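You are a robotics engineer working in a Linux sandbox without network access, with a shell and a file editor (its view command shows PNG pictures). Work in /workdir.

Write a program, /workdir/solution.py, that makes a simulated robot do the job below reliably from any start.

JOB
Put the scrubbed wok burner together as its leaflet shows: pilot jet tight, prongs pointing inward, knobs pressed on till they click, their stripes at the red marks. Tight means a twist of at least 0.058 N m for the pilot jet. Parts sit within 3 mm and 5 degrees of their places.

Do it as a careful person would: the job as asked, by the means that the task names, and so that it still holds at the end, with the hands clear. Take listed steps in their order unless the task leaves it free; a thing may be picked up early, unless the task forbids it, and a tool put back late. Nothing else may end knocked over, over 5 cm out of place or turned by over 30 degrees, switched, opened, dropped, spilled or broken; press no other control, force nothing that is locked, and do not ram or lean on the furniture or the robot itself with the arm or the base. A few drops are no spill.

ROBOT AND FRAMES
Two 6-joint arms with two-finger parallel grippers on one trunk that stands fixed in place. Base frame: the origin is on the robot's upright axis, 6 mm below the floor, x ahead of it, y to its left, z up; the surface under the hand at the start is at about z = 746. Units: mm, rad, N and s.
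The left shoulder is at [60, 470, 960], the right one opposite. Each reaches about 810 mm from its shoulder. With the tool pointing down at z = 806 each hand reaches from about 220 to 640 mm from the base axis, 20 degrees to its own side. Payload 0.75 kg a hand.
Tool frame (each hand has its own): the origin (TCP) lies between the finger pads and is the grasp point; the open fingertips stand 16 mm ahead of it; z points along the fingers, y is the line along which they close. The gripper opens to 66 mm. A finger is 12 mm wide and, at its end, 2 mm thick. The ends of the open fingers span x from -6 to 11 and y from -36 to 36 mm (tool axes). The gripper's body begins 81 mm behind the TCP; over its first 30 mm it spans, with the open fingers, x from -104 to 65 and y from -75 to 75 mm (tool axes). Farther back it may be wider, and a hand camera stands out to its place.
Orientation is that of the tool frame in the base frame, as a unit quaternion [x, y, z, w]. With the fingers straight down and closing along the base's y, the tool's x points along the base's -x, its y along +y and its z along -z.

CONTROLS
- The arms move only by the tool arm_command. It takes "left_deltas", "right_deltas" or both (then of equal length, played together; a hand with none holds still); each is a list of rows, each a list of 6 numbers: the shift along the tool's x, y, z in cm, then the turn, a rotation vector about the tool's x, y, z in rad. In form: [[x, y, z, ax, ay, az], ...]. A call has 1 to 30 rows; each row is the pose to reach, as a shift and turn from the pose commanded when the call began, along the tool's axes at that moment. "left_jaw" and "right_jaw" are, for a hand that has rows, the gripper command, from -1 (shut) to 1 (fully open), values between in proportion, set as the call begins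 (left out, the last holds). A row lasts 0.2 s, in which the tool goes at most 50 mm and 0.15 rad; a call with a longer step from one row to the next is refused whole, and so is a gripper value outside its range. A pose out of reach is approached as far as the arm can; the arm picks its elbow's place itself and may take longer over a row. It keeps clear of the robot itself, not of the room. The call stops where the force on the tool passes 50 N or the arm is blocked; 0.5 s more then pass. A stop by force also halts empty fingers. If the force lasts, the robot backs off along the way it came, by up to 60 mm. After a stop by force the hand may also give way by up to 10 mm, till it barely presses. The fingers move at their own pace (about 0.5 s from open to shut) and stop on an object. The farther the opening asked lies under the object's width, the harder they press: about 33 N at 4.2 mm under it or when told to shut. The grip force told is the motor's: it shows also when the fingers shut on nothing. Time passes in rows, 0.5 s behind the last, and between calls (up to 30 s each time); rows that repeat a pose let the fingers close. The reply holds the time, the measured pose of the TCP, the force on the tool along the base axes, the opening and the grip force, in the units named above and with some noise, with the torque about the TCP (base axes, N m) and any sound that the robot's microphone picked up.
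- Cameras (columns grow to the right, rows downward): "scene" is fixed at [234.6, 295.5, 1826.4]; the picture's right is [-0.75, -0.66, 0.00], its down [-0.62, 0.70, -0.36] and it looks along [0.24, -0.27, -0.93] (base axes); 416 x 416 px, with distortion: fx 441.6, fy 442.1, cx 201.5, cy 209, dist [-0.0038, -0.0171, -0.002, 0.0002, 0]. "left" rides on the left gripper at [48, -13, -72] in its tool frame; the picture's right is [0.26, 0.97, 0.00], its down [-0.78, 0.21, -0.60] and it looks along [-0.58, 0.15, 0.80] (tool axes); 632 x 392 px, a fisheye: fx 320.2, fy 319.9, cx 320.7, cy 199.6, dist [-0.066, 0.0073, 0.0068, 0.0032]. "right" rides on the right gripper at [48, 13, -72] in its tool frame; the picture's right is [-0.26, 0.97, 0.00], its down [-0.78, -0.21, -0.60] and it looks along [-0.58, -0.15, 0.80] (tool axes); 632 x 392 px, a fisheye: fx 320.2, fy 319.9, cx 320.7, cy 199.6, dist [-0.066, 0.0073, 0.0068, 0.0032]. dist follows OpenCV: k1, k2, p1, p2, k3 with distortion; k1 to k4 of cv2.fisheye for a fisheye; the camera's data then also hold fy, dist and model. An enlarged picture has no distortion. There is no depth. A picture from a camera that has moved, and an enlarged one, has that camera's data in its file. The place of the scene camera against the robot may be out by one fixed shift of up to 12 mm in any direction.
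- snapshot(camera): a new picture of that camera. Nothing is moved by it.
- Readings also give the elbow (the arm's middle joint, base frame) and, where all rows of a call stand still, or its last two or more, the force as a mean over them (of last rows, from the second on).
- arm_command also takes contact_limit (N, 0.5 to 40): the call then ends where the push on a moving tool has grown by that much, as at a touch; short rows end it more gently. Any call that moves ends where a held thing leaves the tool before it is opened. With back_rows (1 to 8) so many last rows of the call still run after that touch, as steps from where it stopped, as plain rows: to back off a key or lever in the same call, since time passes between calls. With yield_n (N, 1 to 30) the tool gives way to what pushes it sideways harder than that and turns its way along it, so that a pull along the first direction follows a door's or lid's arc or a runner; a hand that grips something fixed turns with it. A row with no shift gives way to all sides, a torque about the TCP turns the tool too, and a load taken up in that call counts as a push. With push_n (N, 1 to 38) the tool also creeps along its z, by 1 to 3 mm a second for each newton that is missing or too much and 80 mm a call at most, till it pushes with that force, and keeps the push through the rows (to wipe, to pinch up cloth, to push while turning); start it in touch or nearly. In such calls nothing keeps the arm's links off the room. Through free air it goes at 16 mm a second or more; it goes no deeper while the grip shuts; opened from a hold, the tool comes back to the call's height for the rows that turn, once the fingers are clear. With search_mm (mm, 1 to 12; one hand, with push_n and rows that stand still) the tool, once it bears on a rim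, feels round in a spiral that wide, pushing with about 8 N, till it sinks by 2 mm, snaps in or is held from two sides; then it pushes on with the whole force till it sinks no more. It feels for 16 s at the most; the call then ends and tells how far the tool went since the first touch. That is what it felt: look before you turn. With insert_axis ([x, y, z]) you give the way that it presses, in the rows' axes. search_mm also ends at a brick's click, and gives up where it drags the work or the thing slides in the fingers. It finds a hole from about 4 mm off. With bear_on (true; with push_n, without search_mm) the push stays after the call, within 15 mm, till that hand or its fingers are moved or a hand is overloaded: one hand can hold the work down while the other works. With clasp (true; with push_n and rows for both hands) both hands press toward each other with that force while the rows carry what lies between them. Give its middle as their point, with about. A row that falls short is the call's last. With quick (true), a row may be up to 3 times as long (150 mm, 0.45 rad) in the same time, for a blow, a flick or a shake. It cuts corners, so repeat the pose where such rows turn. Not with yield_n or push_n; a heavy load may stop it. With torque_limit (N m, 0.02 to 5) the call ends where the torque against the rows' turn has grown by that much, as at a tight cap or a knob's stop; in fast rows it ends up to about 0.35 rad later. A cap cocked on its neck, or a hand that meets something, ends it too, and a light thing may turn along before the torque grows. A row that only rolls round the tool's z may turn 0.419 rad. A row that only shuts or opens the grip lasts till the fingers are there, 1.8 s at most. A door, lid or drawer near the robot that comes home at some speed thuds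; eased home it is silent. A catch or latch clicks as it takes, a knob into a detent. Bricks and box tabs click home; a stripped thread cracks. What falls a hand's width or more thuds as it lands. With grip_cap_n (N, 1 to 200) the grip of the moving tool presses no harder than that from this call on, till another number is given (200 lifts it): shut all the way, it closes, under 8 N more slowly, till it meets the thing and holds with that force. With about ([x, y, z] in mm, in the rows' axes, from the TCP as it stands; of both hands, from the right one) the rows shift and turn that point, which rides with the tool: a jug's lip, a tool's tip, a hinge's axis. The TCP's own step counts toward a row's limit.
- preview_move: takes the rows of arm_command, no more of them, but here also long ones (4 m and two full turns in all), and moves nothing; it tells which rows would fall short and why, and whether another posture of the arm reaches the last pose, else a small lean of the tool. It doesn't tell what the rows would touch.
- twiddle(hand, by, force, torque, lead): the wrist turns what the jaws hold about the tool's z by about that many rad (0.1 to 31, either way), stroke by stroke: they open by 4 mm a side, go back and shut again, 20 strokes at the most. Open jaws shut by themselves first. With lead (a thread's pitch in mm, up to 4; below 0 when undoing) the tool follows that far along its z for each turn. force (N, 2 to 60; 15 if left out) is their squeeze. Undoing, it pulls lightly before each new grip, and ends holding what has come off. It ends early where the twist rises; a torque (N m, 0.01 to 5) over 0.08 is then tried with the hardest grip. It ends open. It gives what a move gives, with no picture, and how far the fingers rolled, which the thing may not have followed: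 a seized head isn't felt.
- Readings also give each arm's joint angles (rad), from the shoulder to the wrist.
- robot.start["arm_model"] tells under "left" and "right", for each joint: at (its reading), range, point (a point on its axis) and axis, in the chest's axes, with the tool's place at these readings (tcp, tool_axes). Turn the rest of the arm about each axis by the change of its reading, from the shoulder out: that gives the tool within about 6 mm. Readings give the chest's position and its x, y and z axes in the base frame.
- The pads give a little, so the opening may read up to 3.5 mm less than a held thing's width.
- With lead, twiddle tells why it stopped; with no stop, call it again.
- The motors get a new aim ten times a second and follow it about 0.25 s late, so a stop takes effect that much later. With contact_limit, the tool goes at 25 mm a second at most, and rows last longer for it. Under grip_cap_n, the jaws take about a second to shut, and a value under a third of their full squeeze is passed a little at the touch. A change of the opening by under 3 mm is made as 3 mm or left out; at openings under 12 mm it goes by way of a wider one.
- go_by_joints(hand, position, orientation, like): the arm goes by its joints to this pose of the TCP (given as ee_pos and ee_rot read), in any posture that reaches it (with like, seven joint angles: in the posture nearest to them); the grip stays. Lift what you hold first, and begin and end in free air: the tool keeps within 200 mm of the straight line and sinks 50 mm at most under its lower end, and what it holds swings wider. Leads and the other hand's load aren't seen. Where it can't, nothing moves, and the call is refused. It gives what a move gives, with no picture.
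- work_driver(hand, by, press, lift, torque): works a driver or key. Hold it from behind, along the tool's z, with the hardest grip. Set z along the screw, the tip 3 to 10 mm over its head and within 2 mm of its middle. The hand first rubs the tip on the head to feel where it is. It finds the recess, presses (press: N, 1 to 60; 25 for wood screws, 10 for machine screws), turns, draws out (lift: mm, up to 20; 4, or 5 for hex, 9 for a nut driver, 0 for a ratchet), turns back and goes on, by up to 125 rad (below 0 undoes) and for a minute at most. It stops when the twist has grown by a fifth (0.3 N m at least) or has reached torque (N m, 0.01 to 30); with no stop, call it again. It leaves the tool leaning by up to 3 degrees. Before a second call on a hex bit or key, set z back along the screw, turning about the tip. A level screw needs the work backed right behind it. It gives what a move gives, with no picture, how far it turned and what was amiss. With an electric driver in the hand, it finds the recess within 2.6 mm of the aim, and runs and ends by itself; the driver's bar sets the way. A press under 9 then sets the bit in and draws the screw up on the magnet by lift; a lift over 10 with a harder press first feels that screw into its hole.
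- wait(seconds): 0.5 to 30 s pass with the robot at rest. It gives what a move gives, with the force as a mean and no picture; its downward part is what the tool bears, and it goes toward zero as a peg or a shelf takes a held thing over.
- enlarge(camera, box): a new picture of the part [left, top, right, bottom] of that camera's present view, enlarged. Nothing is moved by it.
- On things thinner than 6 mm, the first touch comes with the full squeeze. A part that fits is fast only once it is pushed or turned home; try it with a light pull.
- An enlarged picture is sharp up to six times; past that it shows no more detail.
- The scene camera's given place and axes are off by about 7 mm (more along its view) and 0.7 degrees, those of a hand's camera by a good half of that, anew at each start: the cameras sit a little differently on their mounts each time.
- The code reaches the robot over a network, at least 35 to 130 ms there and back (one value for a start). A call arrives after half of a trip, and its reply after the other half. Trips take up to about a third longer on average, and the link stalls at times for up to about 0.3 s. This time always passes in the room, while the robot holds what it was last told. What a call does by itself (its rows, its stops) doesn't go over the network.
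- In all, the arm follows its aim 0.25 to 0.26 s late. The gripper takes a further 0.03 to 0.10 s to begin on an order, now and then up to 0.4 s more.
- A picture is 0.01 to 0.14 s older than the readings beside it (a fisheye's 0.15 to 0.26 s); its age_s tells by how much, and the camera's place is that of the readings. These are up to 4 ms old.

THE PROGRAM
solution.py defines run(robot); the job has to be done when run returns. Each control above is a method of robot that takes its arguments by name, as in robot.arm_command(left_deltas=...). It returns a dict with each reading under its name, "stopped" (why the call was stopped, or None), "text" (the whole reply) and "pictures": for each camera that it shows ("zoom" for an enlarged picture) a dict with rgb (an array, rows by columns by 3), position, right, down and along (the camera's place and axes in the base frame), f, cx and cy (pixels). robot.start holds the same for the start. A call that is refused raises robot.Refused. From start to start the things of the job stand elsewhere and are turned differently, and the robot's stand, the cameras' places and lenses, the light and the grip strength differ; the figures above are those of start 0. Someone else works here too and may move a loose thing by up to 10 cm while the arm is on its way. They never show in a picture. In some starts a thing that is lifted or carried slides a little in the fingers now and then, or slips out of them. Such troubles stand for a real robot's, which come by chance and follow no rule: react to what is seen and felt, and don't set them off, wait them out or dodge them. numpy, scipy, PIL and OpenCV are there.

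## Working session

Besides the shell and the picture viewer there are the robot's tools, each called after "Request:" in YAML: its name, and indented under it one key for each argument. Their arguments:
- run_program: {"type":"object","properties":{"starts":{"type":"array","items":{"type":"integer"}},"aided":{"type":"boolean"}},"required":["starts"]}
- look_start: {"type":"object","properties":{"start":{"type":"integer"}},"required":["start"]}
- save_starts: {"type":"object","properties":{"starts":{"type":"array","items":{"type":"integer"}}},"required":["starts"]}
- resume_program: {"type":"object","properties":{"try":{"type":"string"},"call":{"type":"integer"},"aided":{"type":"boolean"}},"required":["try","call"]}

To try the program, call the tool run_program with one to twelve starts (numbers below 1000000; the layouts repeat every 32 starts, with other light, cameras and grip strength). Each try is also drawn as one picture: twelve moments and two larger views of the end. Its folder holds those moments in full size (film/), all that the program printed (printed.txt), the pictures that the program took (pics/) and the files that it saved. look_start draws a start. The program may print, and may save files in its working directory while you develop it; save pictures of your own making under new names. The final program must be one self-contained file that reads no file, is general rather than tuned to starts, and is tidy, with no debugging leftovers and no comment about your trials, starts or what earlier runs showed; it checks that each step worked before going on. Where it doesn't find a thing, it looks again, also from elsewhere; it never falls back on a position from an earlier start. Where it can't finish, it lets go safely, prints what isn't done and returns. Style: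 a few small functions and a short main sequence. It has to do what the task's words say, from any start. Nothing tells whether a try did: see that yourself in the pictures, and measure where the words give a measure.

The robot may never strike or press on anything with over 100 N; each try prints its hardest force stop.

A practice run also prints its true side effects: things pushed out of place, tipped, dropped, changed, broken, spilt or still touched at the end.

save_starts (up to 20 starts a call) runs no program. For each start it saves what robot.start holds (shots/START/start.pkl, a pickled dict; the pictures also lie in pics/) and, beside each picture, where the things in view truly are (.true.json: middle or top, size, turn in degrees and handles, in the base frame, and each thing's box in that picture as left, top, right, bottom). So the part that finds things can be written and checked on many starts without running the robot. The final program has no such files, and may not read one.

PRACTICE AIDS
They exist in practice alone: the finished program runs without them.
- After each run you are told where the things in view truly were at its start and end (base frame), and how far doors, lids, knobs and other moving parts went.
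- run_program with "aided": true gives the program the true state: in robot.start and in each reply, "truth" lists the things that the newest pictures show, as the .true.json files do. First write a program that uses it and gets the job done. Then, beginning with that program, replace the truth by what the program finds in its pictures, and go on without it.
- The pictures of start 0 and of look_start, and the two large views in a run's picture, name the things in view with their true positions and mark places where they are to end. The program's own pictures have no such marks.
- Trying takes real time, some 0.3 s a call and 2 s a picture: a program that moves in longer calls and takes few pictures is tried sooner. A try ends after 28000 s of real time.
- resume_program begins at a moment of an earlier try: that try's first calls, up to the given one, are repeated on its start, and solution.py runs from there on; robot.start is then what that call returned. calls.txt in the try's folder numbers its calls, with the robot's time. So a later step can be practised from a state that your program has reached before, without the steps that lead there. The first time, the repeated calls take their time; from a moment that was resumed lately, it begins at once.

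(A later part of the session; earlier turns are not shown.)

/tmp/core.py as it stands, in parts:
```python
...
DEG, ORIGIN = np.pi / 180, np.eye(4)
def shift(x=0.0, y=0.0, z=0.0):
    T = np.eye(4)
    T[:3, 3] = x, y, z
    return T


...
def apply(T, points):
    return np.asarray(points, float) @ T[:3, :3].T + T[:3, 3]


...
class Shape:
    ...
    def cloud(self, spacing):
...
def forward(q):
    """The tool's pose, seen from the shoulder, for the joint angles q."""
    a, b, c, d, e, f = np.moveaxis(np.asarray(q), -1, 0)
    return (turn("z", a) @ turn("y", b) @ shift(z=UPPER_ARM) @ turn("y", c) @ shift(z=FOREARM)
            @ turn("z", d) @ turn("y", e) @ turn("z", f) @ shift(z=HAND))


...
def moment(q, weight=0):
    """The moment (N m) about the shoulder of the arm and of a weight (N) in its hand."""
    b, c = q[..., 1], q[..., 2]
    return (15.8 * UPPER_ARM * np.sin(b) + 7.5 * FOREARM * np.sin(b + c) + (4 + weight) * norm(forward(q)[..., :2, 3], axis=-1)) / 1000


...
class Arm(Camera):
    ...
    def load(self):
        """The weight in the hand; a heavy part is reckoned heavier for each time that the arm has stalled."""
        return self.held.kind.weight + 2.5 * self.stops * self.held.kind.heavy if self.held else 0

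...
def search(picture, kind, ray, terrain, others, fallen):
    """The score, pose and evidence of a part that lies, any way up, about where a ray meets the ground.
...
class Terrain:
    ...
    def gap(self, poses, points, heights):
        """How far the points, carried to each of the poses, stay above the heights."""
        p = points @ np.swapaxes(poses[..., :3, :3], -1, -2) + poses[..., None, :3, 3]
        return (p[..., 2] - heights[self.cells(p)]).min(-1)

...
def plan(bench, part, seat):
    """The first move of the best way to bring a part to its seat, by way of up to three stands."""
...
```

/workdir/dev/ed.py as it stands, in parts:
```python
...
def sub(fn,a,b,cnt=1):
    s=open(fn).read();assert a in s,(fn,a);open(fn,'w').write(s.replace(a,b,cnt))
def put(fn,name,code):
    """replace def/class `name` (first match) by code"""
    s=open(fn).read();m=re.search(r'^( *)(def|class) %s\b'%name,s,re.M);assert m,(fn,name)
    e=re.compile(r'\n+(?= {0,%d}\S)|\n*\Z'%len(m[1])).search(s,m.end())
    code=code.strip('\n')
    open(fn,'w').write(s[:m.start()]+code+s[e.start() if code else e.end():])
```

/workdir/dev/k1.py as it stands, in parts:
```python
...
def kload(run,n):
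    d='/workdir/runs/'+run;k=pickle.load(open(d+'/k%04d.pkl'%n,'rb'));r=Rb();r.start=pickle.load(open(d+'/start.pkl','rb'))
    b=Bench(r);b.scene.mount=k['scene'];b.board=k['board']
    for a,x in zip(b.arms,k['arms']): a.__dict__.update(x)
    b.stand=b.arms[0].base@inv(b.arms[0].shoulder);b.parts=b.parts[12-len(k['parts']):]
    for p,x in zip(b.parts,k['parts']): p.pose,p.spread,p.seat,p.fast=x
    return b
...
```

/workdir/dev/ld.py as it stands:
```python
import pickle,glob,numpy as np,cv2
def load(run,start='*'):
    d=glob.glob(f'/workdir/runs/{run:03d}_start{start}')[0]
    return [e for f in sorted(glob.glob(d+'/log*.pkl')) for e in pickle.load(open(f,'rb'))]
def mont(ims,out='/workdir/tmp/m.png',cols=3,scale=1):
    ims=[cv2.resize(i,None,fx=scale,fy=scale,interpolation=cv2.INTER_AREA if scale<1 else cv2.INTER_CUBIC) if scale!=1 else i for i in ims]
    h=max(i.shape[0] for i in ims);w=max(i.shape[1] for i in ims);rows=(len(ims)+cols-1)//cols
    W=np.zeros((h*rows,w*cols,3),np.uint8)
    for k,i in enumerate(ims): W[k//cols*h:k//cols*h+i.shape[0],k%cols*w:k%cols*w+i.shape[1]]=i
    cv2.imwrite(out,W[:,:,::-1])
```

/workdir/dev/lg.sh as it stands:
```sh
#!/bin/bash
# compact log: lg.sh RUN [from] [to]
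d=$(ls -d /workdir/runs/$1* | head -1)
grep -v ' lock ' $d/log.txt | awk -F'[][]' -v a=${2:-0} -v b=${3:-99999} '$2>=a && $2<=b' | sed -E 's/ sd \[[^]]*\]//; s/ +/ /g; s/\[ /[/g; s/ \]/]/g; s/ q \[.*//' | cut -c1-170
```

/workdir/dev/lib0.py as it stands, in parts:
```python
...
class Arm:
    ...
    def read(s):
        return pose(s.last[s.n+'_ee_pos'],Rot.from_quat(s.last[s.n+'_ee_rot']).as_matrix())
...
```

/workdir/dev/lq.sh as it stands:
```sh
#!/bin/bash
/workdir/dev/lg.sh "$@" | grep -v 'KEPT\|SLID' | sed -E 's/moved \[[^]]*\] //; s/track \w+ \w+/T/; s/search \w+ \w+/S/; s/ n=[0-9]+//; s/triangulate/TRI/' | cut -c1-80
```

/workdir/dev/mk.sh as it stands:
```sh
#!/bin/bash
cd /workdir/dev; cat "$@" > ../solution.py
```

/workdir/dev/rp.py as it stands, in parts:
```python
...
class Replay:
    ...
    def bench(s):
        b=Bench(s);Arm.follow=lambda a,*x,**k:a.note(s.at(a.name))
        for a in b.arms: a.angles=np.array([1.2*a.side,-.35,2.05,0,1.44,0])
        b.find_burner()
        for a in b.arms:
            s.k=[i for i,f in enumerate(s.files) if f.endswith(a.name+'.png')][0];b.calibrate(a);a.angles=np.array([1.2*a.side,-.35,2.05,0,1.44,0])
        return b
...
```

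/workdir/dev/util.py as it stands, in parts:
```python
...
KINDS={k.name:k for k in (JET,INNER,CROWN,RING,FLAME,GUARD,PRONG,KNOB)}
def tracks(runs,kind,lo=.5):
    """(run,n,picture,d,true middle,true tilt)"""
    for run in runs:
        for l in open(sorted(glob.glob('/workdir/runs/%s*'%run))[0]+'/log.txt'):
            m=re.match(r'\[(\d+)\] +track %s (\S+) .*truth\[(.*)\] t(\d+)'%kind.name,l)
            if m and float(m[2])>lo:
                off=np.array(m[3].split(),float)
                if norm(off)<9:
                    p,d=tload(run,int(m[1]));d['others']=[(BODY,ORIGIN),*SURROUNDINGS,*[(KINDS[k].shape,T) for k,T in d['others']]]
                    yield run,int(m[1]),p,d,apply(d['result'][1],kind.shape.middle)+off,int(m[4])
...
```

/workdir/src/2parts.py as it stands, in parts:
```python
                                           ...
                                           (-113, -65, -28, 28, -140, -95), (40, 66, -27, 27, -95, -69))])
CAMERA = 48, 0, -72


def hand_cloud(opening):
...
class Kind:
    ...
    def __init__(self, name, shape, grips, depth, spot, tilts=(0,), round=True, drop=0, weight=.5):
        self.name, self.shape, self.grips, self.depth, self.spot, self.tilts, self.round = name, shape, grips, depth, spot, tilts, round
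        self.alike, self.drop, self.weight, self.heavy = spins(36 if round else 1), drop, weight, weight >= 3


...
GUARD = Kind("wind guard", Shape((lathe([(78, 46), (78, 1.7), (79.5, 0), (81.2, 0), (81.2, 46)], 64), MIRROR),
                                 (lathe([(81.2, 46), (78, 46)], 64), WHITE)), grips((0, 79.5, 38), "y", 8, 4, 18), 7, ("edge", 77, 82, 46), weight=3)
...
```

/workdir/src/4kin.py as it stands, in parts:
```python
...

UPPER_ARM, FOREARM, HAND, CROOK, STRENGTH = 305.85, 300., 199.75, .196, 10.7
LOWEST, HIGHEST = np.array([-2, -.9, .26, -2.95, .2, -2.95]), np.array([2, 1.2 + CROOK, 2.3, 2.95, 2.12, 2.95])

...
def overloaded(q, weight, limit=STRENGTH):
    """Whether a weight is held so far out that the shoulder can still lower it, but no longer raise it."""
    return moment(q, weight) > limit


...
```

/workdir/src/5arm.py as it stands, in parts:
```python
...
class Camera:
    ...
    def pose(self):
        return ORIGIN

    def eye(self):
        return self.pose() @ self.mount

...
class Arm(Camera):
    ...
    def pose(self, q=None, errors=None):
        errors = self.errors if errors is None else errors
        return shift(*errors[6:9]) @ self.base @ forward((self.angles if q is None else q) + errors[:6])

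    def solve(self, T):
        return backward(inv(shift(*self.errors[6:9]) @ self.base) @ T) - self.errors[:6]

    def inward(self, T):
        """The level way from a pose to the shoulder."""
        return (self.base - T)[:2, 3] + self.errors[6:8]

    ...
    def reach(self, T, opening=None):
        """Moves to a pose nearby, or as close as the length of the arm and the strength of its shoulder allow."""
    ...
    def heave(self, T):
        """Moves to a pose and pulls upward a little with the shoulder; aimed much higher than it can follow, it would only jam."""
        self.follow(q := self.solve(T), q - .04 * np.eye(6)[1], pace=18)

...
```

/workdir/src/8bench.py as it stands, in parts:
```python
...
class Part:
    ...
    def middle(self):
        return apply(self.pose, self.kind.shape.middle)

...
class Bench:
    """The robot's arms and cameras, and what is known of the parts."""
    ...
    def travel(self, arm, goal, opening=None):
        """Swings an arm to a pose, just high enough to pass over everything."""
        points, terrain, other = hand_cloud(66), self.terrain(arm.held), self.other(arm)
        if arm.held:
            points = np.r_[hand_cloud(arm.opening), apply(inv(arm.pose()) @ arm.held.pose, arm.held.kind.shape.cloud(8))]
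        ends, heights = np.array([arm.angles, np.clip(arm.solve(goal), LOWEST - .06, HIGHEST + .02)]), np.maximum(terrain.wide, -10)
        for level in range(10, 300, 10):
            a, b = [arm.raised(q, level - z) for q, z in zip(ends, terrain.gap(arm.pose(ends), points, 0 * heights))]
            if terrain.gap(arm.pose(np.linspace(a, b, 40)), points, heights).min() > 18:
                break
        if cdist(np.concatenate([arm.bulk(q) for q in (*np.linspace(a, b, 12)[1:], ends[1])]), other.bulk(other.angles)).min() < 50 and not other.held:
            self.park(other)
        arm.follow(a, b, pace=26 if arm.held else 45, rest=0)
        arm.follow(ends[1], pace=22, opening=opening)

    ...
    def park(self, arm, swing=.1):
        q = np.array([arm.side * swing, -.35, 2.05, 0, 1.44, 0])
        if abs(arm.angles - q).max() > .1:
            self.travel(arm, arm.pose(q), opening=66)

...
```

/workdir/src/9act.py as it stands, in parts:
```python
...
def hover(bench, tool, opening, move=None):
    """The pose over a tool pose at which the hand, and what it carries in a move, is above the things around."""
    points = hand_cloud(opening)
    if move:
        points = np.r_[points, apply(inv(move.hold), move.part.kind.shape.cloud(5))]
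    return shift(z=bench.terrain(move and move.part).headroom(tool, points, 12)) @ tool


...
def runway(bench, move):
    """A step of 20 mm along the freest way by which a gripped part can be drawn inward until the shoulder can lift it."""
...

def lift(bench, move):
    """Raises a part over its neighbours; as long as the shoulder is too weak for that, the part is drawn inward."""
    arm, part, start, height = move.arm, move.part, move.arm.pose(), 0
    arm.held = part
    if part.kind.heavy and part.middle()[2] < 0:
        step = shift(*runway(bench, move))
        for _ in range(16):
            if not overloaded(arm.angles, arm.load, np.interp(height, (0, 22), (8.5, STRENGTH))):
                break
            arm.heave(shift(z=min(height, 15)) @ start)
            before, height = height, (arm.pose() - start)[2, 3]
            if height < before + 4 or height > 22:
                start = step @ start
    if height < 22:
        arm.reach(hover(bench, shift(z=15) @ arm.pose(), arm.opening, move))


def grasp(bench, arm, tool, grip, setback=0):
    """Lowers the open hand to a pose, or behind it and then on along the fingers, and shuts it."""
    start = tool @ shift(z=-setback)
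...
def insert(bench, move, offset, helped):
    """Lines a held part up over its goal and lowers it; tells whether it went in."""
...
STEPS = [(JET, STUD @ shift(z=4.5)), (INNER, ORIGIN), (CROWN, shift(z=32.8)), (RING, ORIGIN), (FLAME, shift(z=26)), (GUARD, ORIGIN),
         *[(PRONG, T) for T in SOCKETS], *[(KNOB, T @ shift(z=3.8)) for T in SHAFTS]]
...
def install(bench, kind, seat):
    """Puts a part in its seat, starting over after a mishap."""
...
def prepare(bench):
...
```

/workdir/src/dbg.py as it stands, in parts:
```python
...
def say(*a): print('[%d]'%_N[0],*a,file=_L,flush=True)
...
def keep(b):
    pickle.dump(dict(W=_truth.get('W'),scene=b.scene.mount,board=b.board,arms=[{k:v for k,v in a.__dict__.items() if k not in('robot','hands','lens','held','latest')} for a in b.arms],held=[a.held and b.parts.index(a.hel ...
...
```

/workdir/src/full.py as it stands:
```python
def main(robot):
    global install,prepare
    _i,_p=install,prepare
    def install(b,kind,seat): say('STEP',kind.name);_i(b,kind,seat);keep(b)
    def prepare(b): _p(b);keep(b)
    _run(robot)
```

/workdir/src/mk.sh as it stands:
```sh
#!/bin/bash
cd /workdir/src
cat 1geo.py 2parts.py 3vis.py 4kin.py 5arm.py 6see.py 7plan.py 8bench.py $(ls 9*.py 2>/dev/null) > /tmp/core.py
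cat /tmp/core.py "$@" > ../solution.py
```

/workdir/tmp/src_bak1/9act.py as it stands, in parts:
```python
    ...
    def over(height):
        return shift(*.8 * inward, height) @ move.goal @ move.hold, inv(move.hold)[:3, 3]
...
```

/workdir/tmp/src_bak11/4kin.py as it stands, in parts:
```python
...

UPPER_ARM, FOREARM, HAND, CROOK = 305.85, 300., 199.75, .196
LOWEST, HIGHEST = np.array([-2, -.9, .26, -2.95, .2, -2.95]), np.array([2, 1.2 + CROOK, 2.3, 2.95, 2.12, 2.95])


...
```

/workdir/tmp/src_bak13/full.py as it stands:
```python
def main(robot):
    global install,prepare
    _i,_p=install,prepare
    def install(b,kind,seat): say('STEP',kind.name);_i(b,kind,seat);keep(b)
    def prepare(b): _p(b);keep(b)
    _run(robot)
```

View /workdir/tmp/m.png

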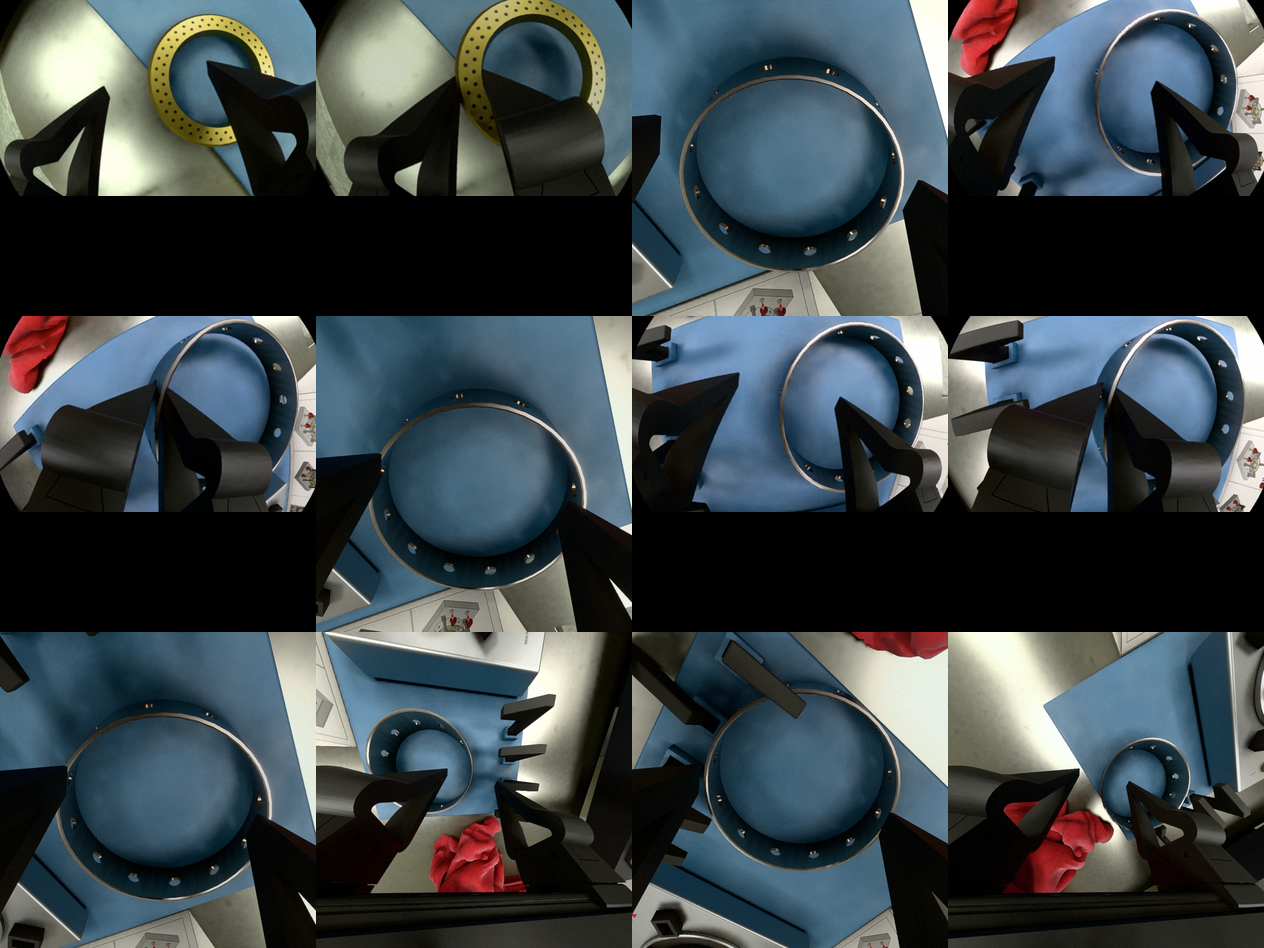

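```bash
cd /workdir; cat > dev/g1.py <<'EOF'
from util import *
run,a,b=sys.argv[1],int(sys.argv[2]),int(sys.argv[3])
for s in pickle.load(open('/workdir/runs/%s/sends.pkl'%run,'rb')):
    if a<=s['n']<=b: print(s['n'],s['arm'][0],[x for x in s['by'] if x not in('g','follow')][-2:],'z%.0f'%s['pose'][2,3],'r%.0f'%norm(forward(s['q'])[:2,3]),'q',s['q'][1:3],'lag',np.round((s['q']-s['aim'])[1:3]*1e3),'m%.1f'%moment(s['q'],s['load']),'L',s['load'],'F',s['F'][2])
EOF
python3 dev/g1.py 057_start249 415 427; python3 dev/g1.py 057_start249 462 476; dev/lq.sh 057_start249 403 470 | grep -v 'jaws\|lower'
```

```text
415 l ['lower', 'nudge'] z2 r551 q [0.96 1.12] lag [2. 4.] m8.1 L 0 F 1.2
416 l ['lower', 'nudge'] z-1 r552 q [0.97 1.12] lag [3. 2.] m8.1 L 0 F 1.5
417 l ['alight', 'ease'] z-2 r552 q [0.97 1.12] lag [6. 4.] m8.1 L 0 F 0.4
418 l ['grasp', 'jaws'] z-2 r552 q [0.97 1.12] lag [4. 8.] m8.1 L 0 F 1.4
419 l ['lift', 'heave'] z12 r555 q [0.94 1.12] lag [57.  6.] m9.8 L 3.0 F -8.6
420 l ['lift', 'reach'] z18 r551 q [0.93 1.11] lag [55. 22.] m9.7 L 3.0 F -8.9
422 r ['park', 'travel'] z207 r194 q [-0.35  2.04] lag [12. -8.] m1.4 L 0 F 1.3
423 r ['park', 'travel'] z207 r193 q [-0.36  2.04] lag [ 6. -4.] m1.3 L 0 F 2.0
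425 l ['carry', 'travel'] z19 r550 q [0.93 1.11] lag [34. 14.] m11.1 L 5.5 F -7.0
426 l ['tare', 'nudge'] z19 r550 q [0.93 1.11] lag [19.  6.] m11.1 L 5.5 F -4.2
427 l ['lower', 'nudge'] z12 r551 q [0.94 1.12] lag [12.  7.] m11.1 L 5.5 F -3.1
462 l ['lift', 'heave'] z19 r504 q [0.87 1.22] lag [61.  6.] m10.4 L 5.5 F -9.7
463 l ['lift', 'reach'] z27 r501 q [0.86 1.21] lag [57. 26.] m10.4 L 5.5 F -10.3
466 l ['carry', 'travel'] z117 r640 q [0.99 0.66] lag [21. 27.] m12.4 L 5.5 F -7.1
467 l ['carry', 'travel'] z117 r641 q [0.99 0.66] lag [21. 28.] m12.4 L 5.5 F -8.0
469 l ['carry', 'reach'] z96 r644 q [0.99 0.74] lag [22. 18.] m12.4 L 5.5 F -5.5
471 l ['tare', 'nudge'] z96 r644 q [0.99 0.73] lag [22. 14.] m12.4 L 5.5 F -5.5
472 l ['lower', 'nudge'] z88 r641 q [0.99 0.76] lag [15. 22.] m12.4 L 5.5 F -6.2
473 l ['lower', 'nudge'] z78 r641 q [1.   0.77] lag [17. 16.] m12.4 L 5.5 F -6.4
474 l ['lower', 'nudge'] z68 r640 q [1.01 0.78] lag [19. 11.] m12.4 L 5.5 F -5.0
475 l ['lower', 'nudge'] z62 r642 q [1.02 0.79] lag [23.  5.] m12.4 L 5.5 F -6.6
476 l ['lower', 'nudge'] z59 r642 q [1.02 0.8 ] lag [18. 14.] m12.4 L 5.5 F -5.3
[403] T 0.87 at [0. 0.8 26.2] t1.2 truth[0.4 1. -0.2] t0
[403] seated True [0.8 0. 0. 0.]
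[403] STEP wind guard
[406] T 0.75 at [63.8 248.6 -44.6] t0.4 truth[-1.6 1.3 -0.4] t0
[406] seated False [256.6 -44.6 0.4 0.]
[406] pick wind guard left slant 25 up w 4 op 65.9 cost 0.9 last [0. -0. 0.] tim
[409] T 0.82 at [63. 248.9 -45.] t0.3 truth[-0.9 0.8 0.] t0
[418] carry wind guard left slant 25 up w 4 op 2.9 cost 0.9 last [0. -0. 0.] tim
[421] T 0.78 at [57. 251.8 -35.2] t6.7 truth[-1.1 0.5 0.4] t7
[424] !! stopped in row 8 (left hand): the arm was blocked; the commanded pose i
[425] MISHAP the left arm was stopped
[438] T 0.75 at [61.4 247.7 -46.3] t0.5 truth[-2.2 1.9 1.3] t0
[438] S 0.73 [60.9 247.9 -45.] t0 truth[-1.7 1.7 0.] t0
[438] rethink False
[438] seated False [255.2 -46.3 0.5 0.]
[438] pick wind guard left slant 25 up w 4 op 65.9 cost 1.0 last [0. 0. 0.] time
[441] T 0.81 at [60.4 248.4 -45.7] t0.4 truth[-1.3 1.1 0.7] t0
[458] carry wind guard left slant 25 up w 4 op 2.1 cost 1.0 last [0. 0. 0.] time
[464] T 0.78 at [12.4 257.8 -29.3] t9.0 truth[-1.3 0.7 1.6] t10
[468] T 0.76 at [-2. 5.5 64.2] t6.4 truth[0.9 1.4 1.] t7
[470] T 0.77 at [2.2 0.6 50.6] t1.2 truth[0.4 1.6 1.4] t1
```

```bash
cd /workdir; cat > dev/g2.py <<'EOF'
from util import *
import os
R=[]
for d in sorted(glob.glob('/workdir/runs/05[1247]*')):
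    if not os.path.exists(d+'/sends.pkl'): continue
    S=pickle.load(open(d+'/sends.pkl','rb'));L=open(d+'/log.txt').read()
    bl=[int(x) for x in re.findall(r'\[(\d+)\] !! .*?blocked',L)]
    for m in re.finditer(r'\[(\d+)\] carry (wind guard|burner ring|flame ring) (\w+)',L):
        n=int(m[1]);w=KINDS[m[2]].weight;s=[x for x in S if n<x['n']<n+25 and x['arm']==m[3]]
        li=[x for x in s if 'lift' in x['by']];tr=[x for x in s if 'travel' in x['by']][:1]
        if not li or not tr: continue
        a,b=li[-1],tr[0];B=any(n<=k<=b['n'] for k in bl)
        R.append((moment(a['q'],w),m[2][0],d[-12:].split('/')[-1].replace('_start','/'),round(1e3*(a['q']-a['aim'])[1]),'h' if 'heave' in a['by'] else 'r',a['F'][2],round(1e3*(b['q']-a['q'])[1]),'BLOCK'*B))
for k in 'wbf':
    print(k,len([r for r in R if r[1]==k]));print('; '.join('%.1f %d%s %.0f%s'%(r[0],r[3],r[4],r[5],' '+r[2]+r[7] if r[7] else '') for r in sorted(R) if r[1]==k and r[0]>8.6))
EOF
python3 dev/g2.py
```

```text
w 41
8.8 50r -7; 9.0 43r -6; 9.1 57r -10; 9.1 45r -5; 9.3 54r -8; 9.3 38r -5; 9.3 42r -4; 9.4 40r -6; 9.5 47r -4; 9.5 53h -7; 9.7 60h -4; 9.7 45r -6; 9.7 55r -9 057/249BLOCK; 9.7 47r -4; 9.8 44r -5; 9.8 51h -6; 9.8 56h -7; 9.9 57r -8; 9.9 50r -5; 10.0 54h -8; 10.0 46h -5; 10.0 61h -8 051/61BLOCK; 10.0 39h -5; 10.0 65h -9 051/61BLOCK; 10.0 48h -5; 10.0 43h -3; 10.1 60h -8 051/61BLOCK; 10.1 55h -4; 10.1 43h -4; 10.1 49h -6; 10.1 58h -8 051/61BLOCK; 10.1 45r -5; 10.1 59h -7; 10.2 53r -7; 10.4 57h -6; 10.5 59h -7 052/27BLOCK
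b 62
9.2 49h -8; 9.6 55r -11; 9.8 74r -8; 10.1 57h -11; 10.1 61h -10; 10.2 53h -8; 10.2 56h -9; 10.2 49h -7; 10.3 60h -10; 10.3 63h -9; 10.3 61h -10; 10.3 57h -9; 10.4 51h -9; 10.4 56h -8; 10.4 45h -8; 10.4 49h -7; 10.4 57h -11; 10.4 59h -9; 10.4 54h -9; 10.4 56h -8; 10.4 57h -10; 10.4 51h -8; 10.4 49h -7; 10.4 60h -9; 10.4 59h -10; 10.4 57h -8; 10.5 50h -8; 10.5 57h -9; 10.5 59h -10; 10.5 67h -10; 10.5 51h -7; 10.5 54h -9; 10.5 55h -8; 10.5 57h -9; 10.5 53h -9; 10.5 51h -9; 10.5 66h -10; 10.5 57h -10; 10.5 52h -8; 10.5 48h -7; 10.6 56h -11; 10.6 57h -8; 10.6 52h -8; 10.6 60h -10; 10.6 59h -9; 10.6 53h -8; 10.6 59h -8; 10.6 58h -10; 10.6 57h -8; 10.6 52h -8; 10.6 56h -7; 10.6 51h -8; 10.6 53h -9; 10.6 61h -8; 10.6 30h -1; 10.6 52h -9; 10.6 58h -8; 10.6 49h -7; 10.7 55h -9; 10.7 52h -9; 10.7 57h -9; 10.7 53h -7
f 49
8.8 45r -6; 9.2 40h -5; 9.3 50h -6; 9.3 45r -8; 9.3 49r -6; 9.4 49h -5; 9.7 28h -1; 9.7 53h -6; 9.8 45h -6; 9.8 42r -6; 9.8 54h -6; 9.8 54h -6; 9.8 52r -7; 9.8 48r -5; 9.9 40h -6; 9.9 56h -7; 9.9 53h -7; 9.9 70r -6; 9.9 46r -7; 10.0 45h -5; 10.0 58h -6; 10.0 64h -6; 10.1 48h -6; 10.1 44r -4; 10.1 48r -6; 10.1 54h -6; 10.2 45h -6; 10.2 48h -7; 10.2 59h -7; 10.2 47h -6; 10.3 54h -6; 10.3 50h -5; 10.3 42r -5; 10.3 53h -6; 10.3 46h -6; 10.3 50h -6; 10.3 49r -5; 10.4 54h -6; 10.4 46h -5; 10.4 51h -5; 10.4 50r -6; 10.5 51h -5; 10.5 53h -6; 10.6 47h -5; 10.6 54h -6; 10.6 55h -7; 10.6 51h -6; 10.7 58h -6; 10.7 30h -2
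```

```bash
cd /workdir; cat > dev/g3.py <<'EOF'
from util import *
import os
R={}
for d in sorted(glob.glob('/workdir/runs/04[35]*')+glob.glob('/workdir/runs/05[12347]*')):
    if not os.path.exists(d+'/sends.pkl'): continue
    S=pickle.load(open(d+'/sends.pkl','rb'));L=open(d+'/log.txt').read()
    m=re.search(r'\[(\d+)\] carry (wind guard) (\w+)',L);k=re.search(r'\[(\d+)\] STEP wind guard',L)
    if m:
        n=int(m[1]);s=[x for x in S if n<=x['n']<n+30 and x['arm']==m[3]];tr=[x for x in s if 'travel' in x['by']][:1]
        if tr: R[int(d.split('start')[1])%32]=(d.split('/')[-1],int(k[1]),m[3][0],s[0]['q'][1],moment(s[0]['q'],3),tr[0]['aim'][1]+.02,moment(tr[0]['q'],3))
pickle.dump(R,open('/workdir/tmp/guardkeeps.pkl','wb'))
print('; '.join('%d%s %.2f/%.1f>%.2f/%.1f'%(k,*v[2:]) for k,v in sorted(R.items(),key=lambda t:t[1][4])))
EOF
python3 dev/g3.py
```

```text
14l 0.79/8.4>0.96/10.1; 29l 0.84/8.5>0.89/9.7; 4l 0.81/8.5>0.74/9.2; 20l 0.82/8.6>1.02/10.4; 1l 0.82/8.8>0.60/8.4; 26l 0.88/9.2>1.01/10.1; 7l 0.90/9.3>1.01/10.3; 12l 0.92/9.4>1.00/10.3; 0l 0.91/9.4>0.87/9.8; 17l 0.94/9.4>1.03/10.2; 19l 1.00/9.5>1.07/11.0; 30l 0.97/9.6>1.09/11.3; 10l 0.99/9.7>1.03/10.6; 11l 1.05/9.8>1.10/11.2; 18l 0.96/9.8>1.11/11.3; 25l 0.97/9.8>0.91/9.7; 15l 1.01/9.9>1.01/10.3; 23l 1.10/10.1>1.04/10.6; 16l 0.97/10.1>1.05/10.9; 24l 1.11/10.1>1.03/10.1; 8l 1.09/10.1>1.13/11.3; 6l 1.00/10.1>1.04/10.7; 13l 1.16/10.1>1.11/11.1; 5l 1.17/10.1>1.06/10.6; 31l 1.04/10.2>0.57/8.0; 2l 1.05/10.2>0.99/10.6; 3l 1.08/10.2>1.13/11.3; 9l 1.08/10.3>1.11/11.2; 27l 1.29/11.2>0.79/9.1
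```

```bash
cd /workdir; cp -r src tmp/src_bak14; cat > /tmp/e.py <<'EOF'
import sys;sys.path.insert(0,'/workdir/dev')
from ed import *
put('5arm.py','raised','''
    def raised(self, q, height, needed=0):
        """A posture with the tool higher. The elbow spares an overloaded shoulder all of the rise, and a strained one what lies past the needed angle."""
        before, radius, slope = forward(q)[2, 3], norm(forward(q)[:2, 3]), q[1] + q[2]
        strained = self.load >= HEAVY and overloaded(q, self.load, EASE)
        share = height if overloaded(q, self.load) else (height - (q[1] - needed) * radius) * strained
        stretch = np.clip(slope - np.arccos(np.clip(np.cos(slope) + share / FOREARM, -1, 1)), 0, max(q[2] - .2, 0))
        q = q + stretch * (share > 0) * np.array([0, 0, -1, 0, np.cos(q[3]), 0])
        return q - max(before + height - forward(q)[2, 3], 0) / norm(forward(q)[:2, 3]) * np.eye(6)[1]
''')
sub('8bench.py','arm.raised(q, level - z)','arm.raised(q, level - z, ends[:, 1].min())')
sub('4kin.py','UPPER_ARM, FOREARM, HAND, CROOK, STRENGTH = 305.85, 300., 199.75, .196, 10.7\n','UPPER_ARM, FOREARM, HAND, CROOK = 305.85, 300., 199.75, .196\nEASE, STRENGTH = 8.5, 10.7  # moments (N m) that a shoulder raises with ease, and at most\n')
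sub('2parts.py','weight >= 3','weight >= HEAVY')
sub('2parts.py','CAMERA = 48, 0, -72\n','CAMERA = 48, 0, -72\nHEAVY = 3  # weight (N) from which a part strains the arm\n')
put('9act.py','lift','''
def lift(bench, move):
    """Raises a part over its neighbours; as long as the shoulder is too weak for that and nothing tall is in the way, the part is drawn inward."""
    arm, part, start, height = move.arm, move.part, move.arm.pose(), 0
    arm.held = part
    if part.kind.heavy and part.middle()[2] < 0:
        step, terrain = shift(*runway(bench, move)), bench.terrain(part)
        for _ in range(16):
            if not overloaded(arm.angles, arm.load, np.interp(height, (0, 22), (EASE, STRENGTH))):
                break
            arm.heave(shift(z=min(height, 15)) @ start)
            before, height = height, (arm.pose() - start)[2, 3]
            if height < before + 4 or height > 22:
                if terrain.gap(step @ start @ inv(move.hold), part.kind.shape.cloud(5), terrain.near) < -50:
                    break
                start = step @ start
    if height < 22:
        arm.reach(hover(bench, shift(z=15) @ arm.pose(), arm.opening, move))
''')
EOF
python3 /tmp/e.py; cat > src/heavy.py <<'EOF'
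def main(robot):
    b=Bench(robot);prepare(b);keep(b)
    for kind,seat in STEPS[1:6]:
        say('STEP',kind.name);install(b,kind,seat);keep(b)
    for a in b.arms: b.park(a,.6)
EOF
src/mk.sh dbg.py heavy.py; cat > dev/g4.py <<'EOF'
from k1 import *
R=pickle.load(open('/workdir/tmp/guardkeeps.pkl','rb'));o=[]
for k,v in sorted(R.items()):
    try: b=kload(v[0],v[1])
    except Exception as e: continue
    p=[p for p in b.parts if p.kind is GUARD][0];m=plan(b,p,ORIGIN);a=m.arm;W=[];a.stops=0
    a.angles=a.solve(shift(z=22)@p.pose@m.hold);p.pose=shift(z=22)@p.pose;a.held=p;a.opening=3
    b.park=lambda *x:0;a.follow=lambda *c,**k:W.extend(c)
    b.travel(a,shift(z=20)@hover(b,m.over(0),3,m));t=b.terrain(p);pts=apply(inv(m.hold),GUARD.shape.cloud(8))
    o.append('%d%s q1 '%(k,'' if m.last else '>')+'/'.join('%.2f'%q[1] for q in [a.angles]+W)+' e%.2f gap%.0f'%(min(q[2] for q in W),t.gap(a.pose(np.linspace(a.angles,W[0],12)),pts,t.near).min()))
print('; '.join(o))
EOF
cd dev; OMP_NUM_THREADS=1 python3 g4.py
```

```text
0 q1 0.87/0.87/0.99/0.99 e0.61 gap22; 1 q1 0.77/0.77/1.08/1.08 e0.47 gap22; 2 q1 1.01/1.01/1.07/1.07 e0.52 gap23; 3 q1 0.96/0.96/1.10/1.10 e0.44 gap21; 4 q1 0.75/0.58/1.06/1.06 e0.53 gap22; 5 q1 0.76/0.60/1.06/1.06 e0.55 gap22; 6 q1 0.96/0.96/1.10/1.10 e0.41 gap22; 7 q1 0.86/0.86/1.01/1.01 e0.60 gap22; 8 q1 0.96/0.96/1.10/1.10 e0.54 gap23; 9 q1 1.03/1.03/1.09/1.09 e0.47 gap22; 10 q1 0.94/0.94/1.02/1.03 e0.58 gap22; 11 q1 1.02/1.02/1.12/1.12 e0.42 gap22; 12 q1 0.88/0.88/0.98/0.99 e0.62 gap22; 13 q1 1.04/1.04/1.10/1.10 e0.50 gap23; 14 q1 0.75/0.59/1.02/1.02 e0.58 gap22; 15 q1 0.97/0.97/1.01/1.02 e0.57 gap22; 16 q1 0.92/0.92/1.05/1.05 e0.41 gap23; 17 q1 0.91/0.91/0.99/0.99 e0.65 gap22; 18 q1 0.91/0.91/1.11/1.11 e0.45 gap22; 19 q1 0.97/0.97/1.04/1.04 e0.51 gap23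; 20 q1 0.77/0.62/1.07/1.07 e0.54 gap23; 23 q1 0.86/0.86/0.92/1.03 e0.58 gap18; 24 q1 0.76/0.57/1.03/1.03 e0.58 gap22; 25 q1 1.02/1.02/1.02/1.02 e0.57 gap22; 26 q1 0.84/0.84/0.98/0.98 e0.63 gap23; 27> q1 1.23/1.23/0.80/0.80 e0.33 gap23; 29 q1 0.79/0.60/1.00/1.00 e0.65 gap22; 30 q1 0.86/0.86/1.08/1.08 e0.54 gap23; 31> q1 1.01/0.87/0.58/0.76 e1.03 gap23
```

```bash
cd /workdir; src/mk.sh dbg.py full.py
```

```text
(no output)
```

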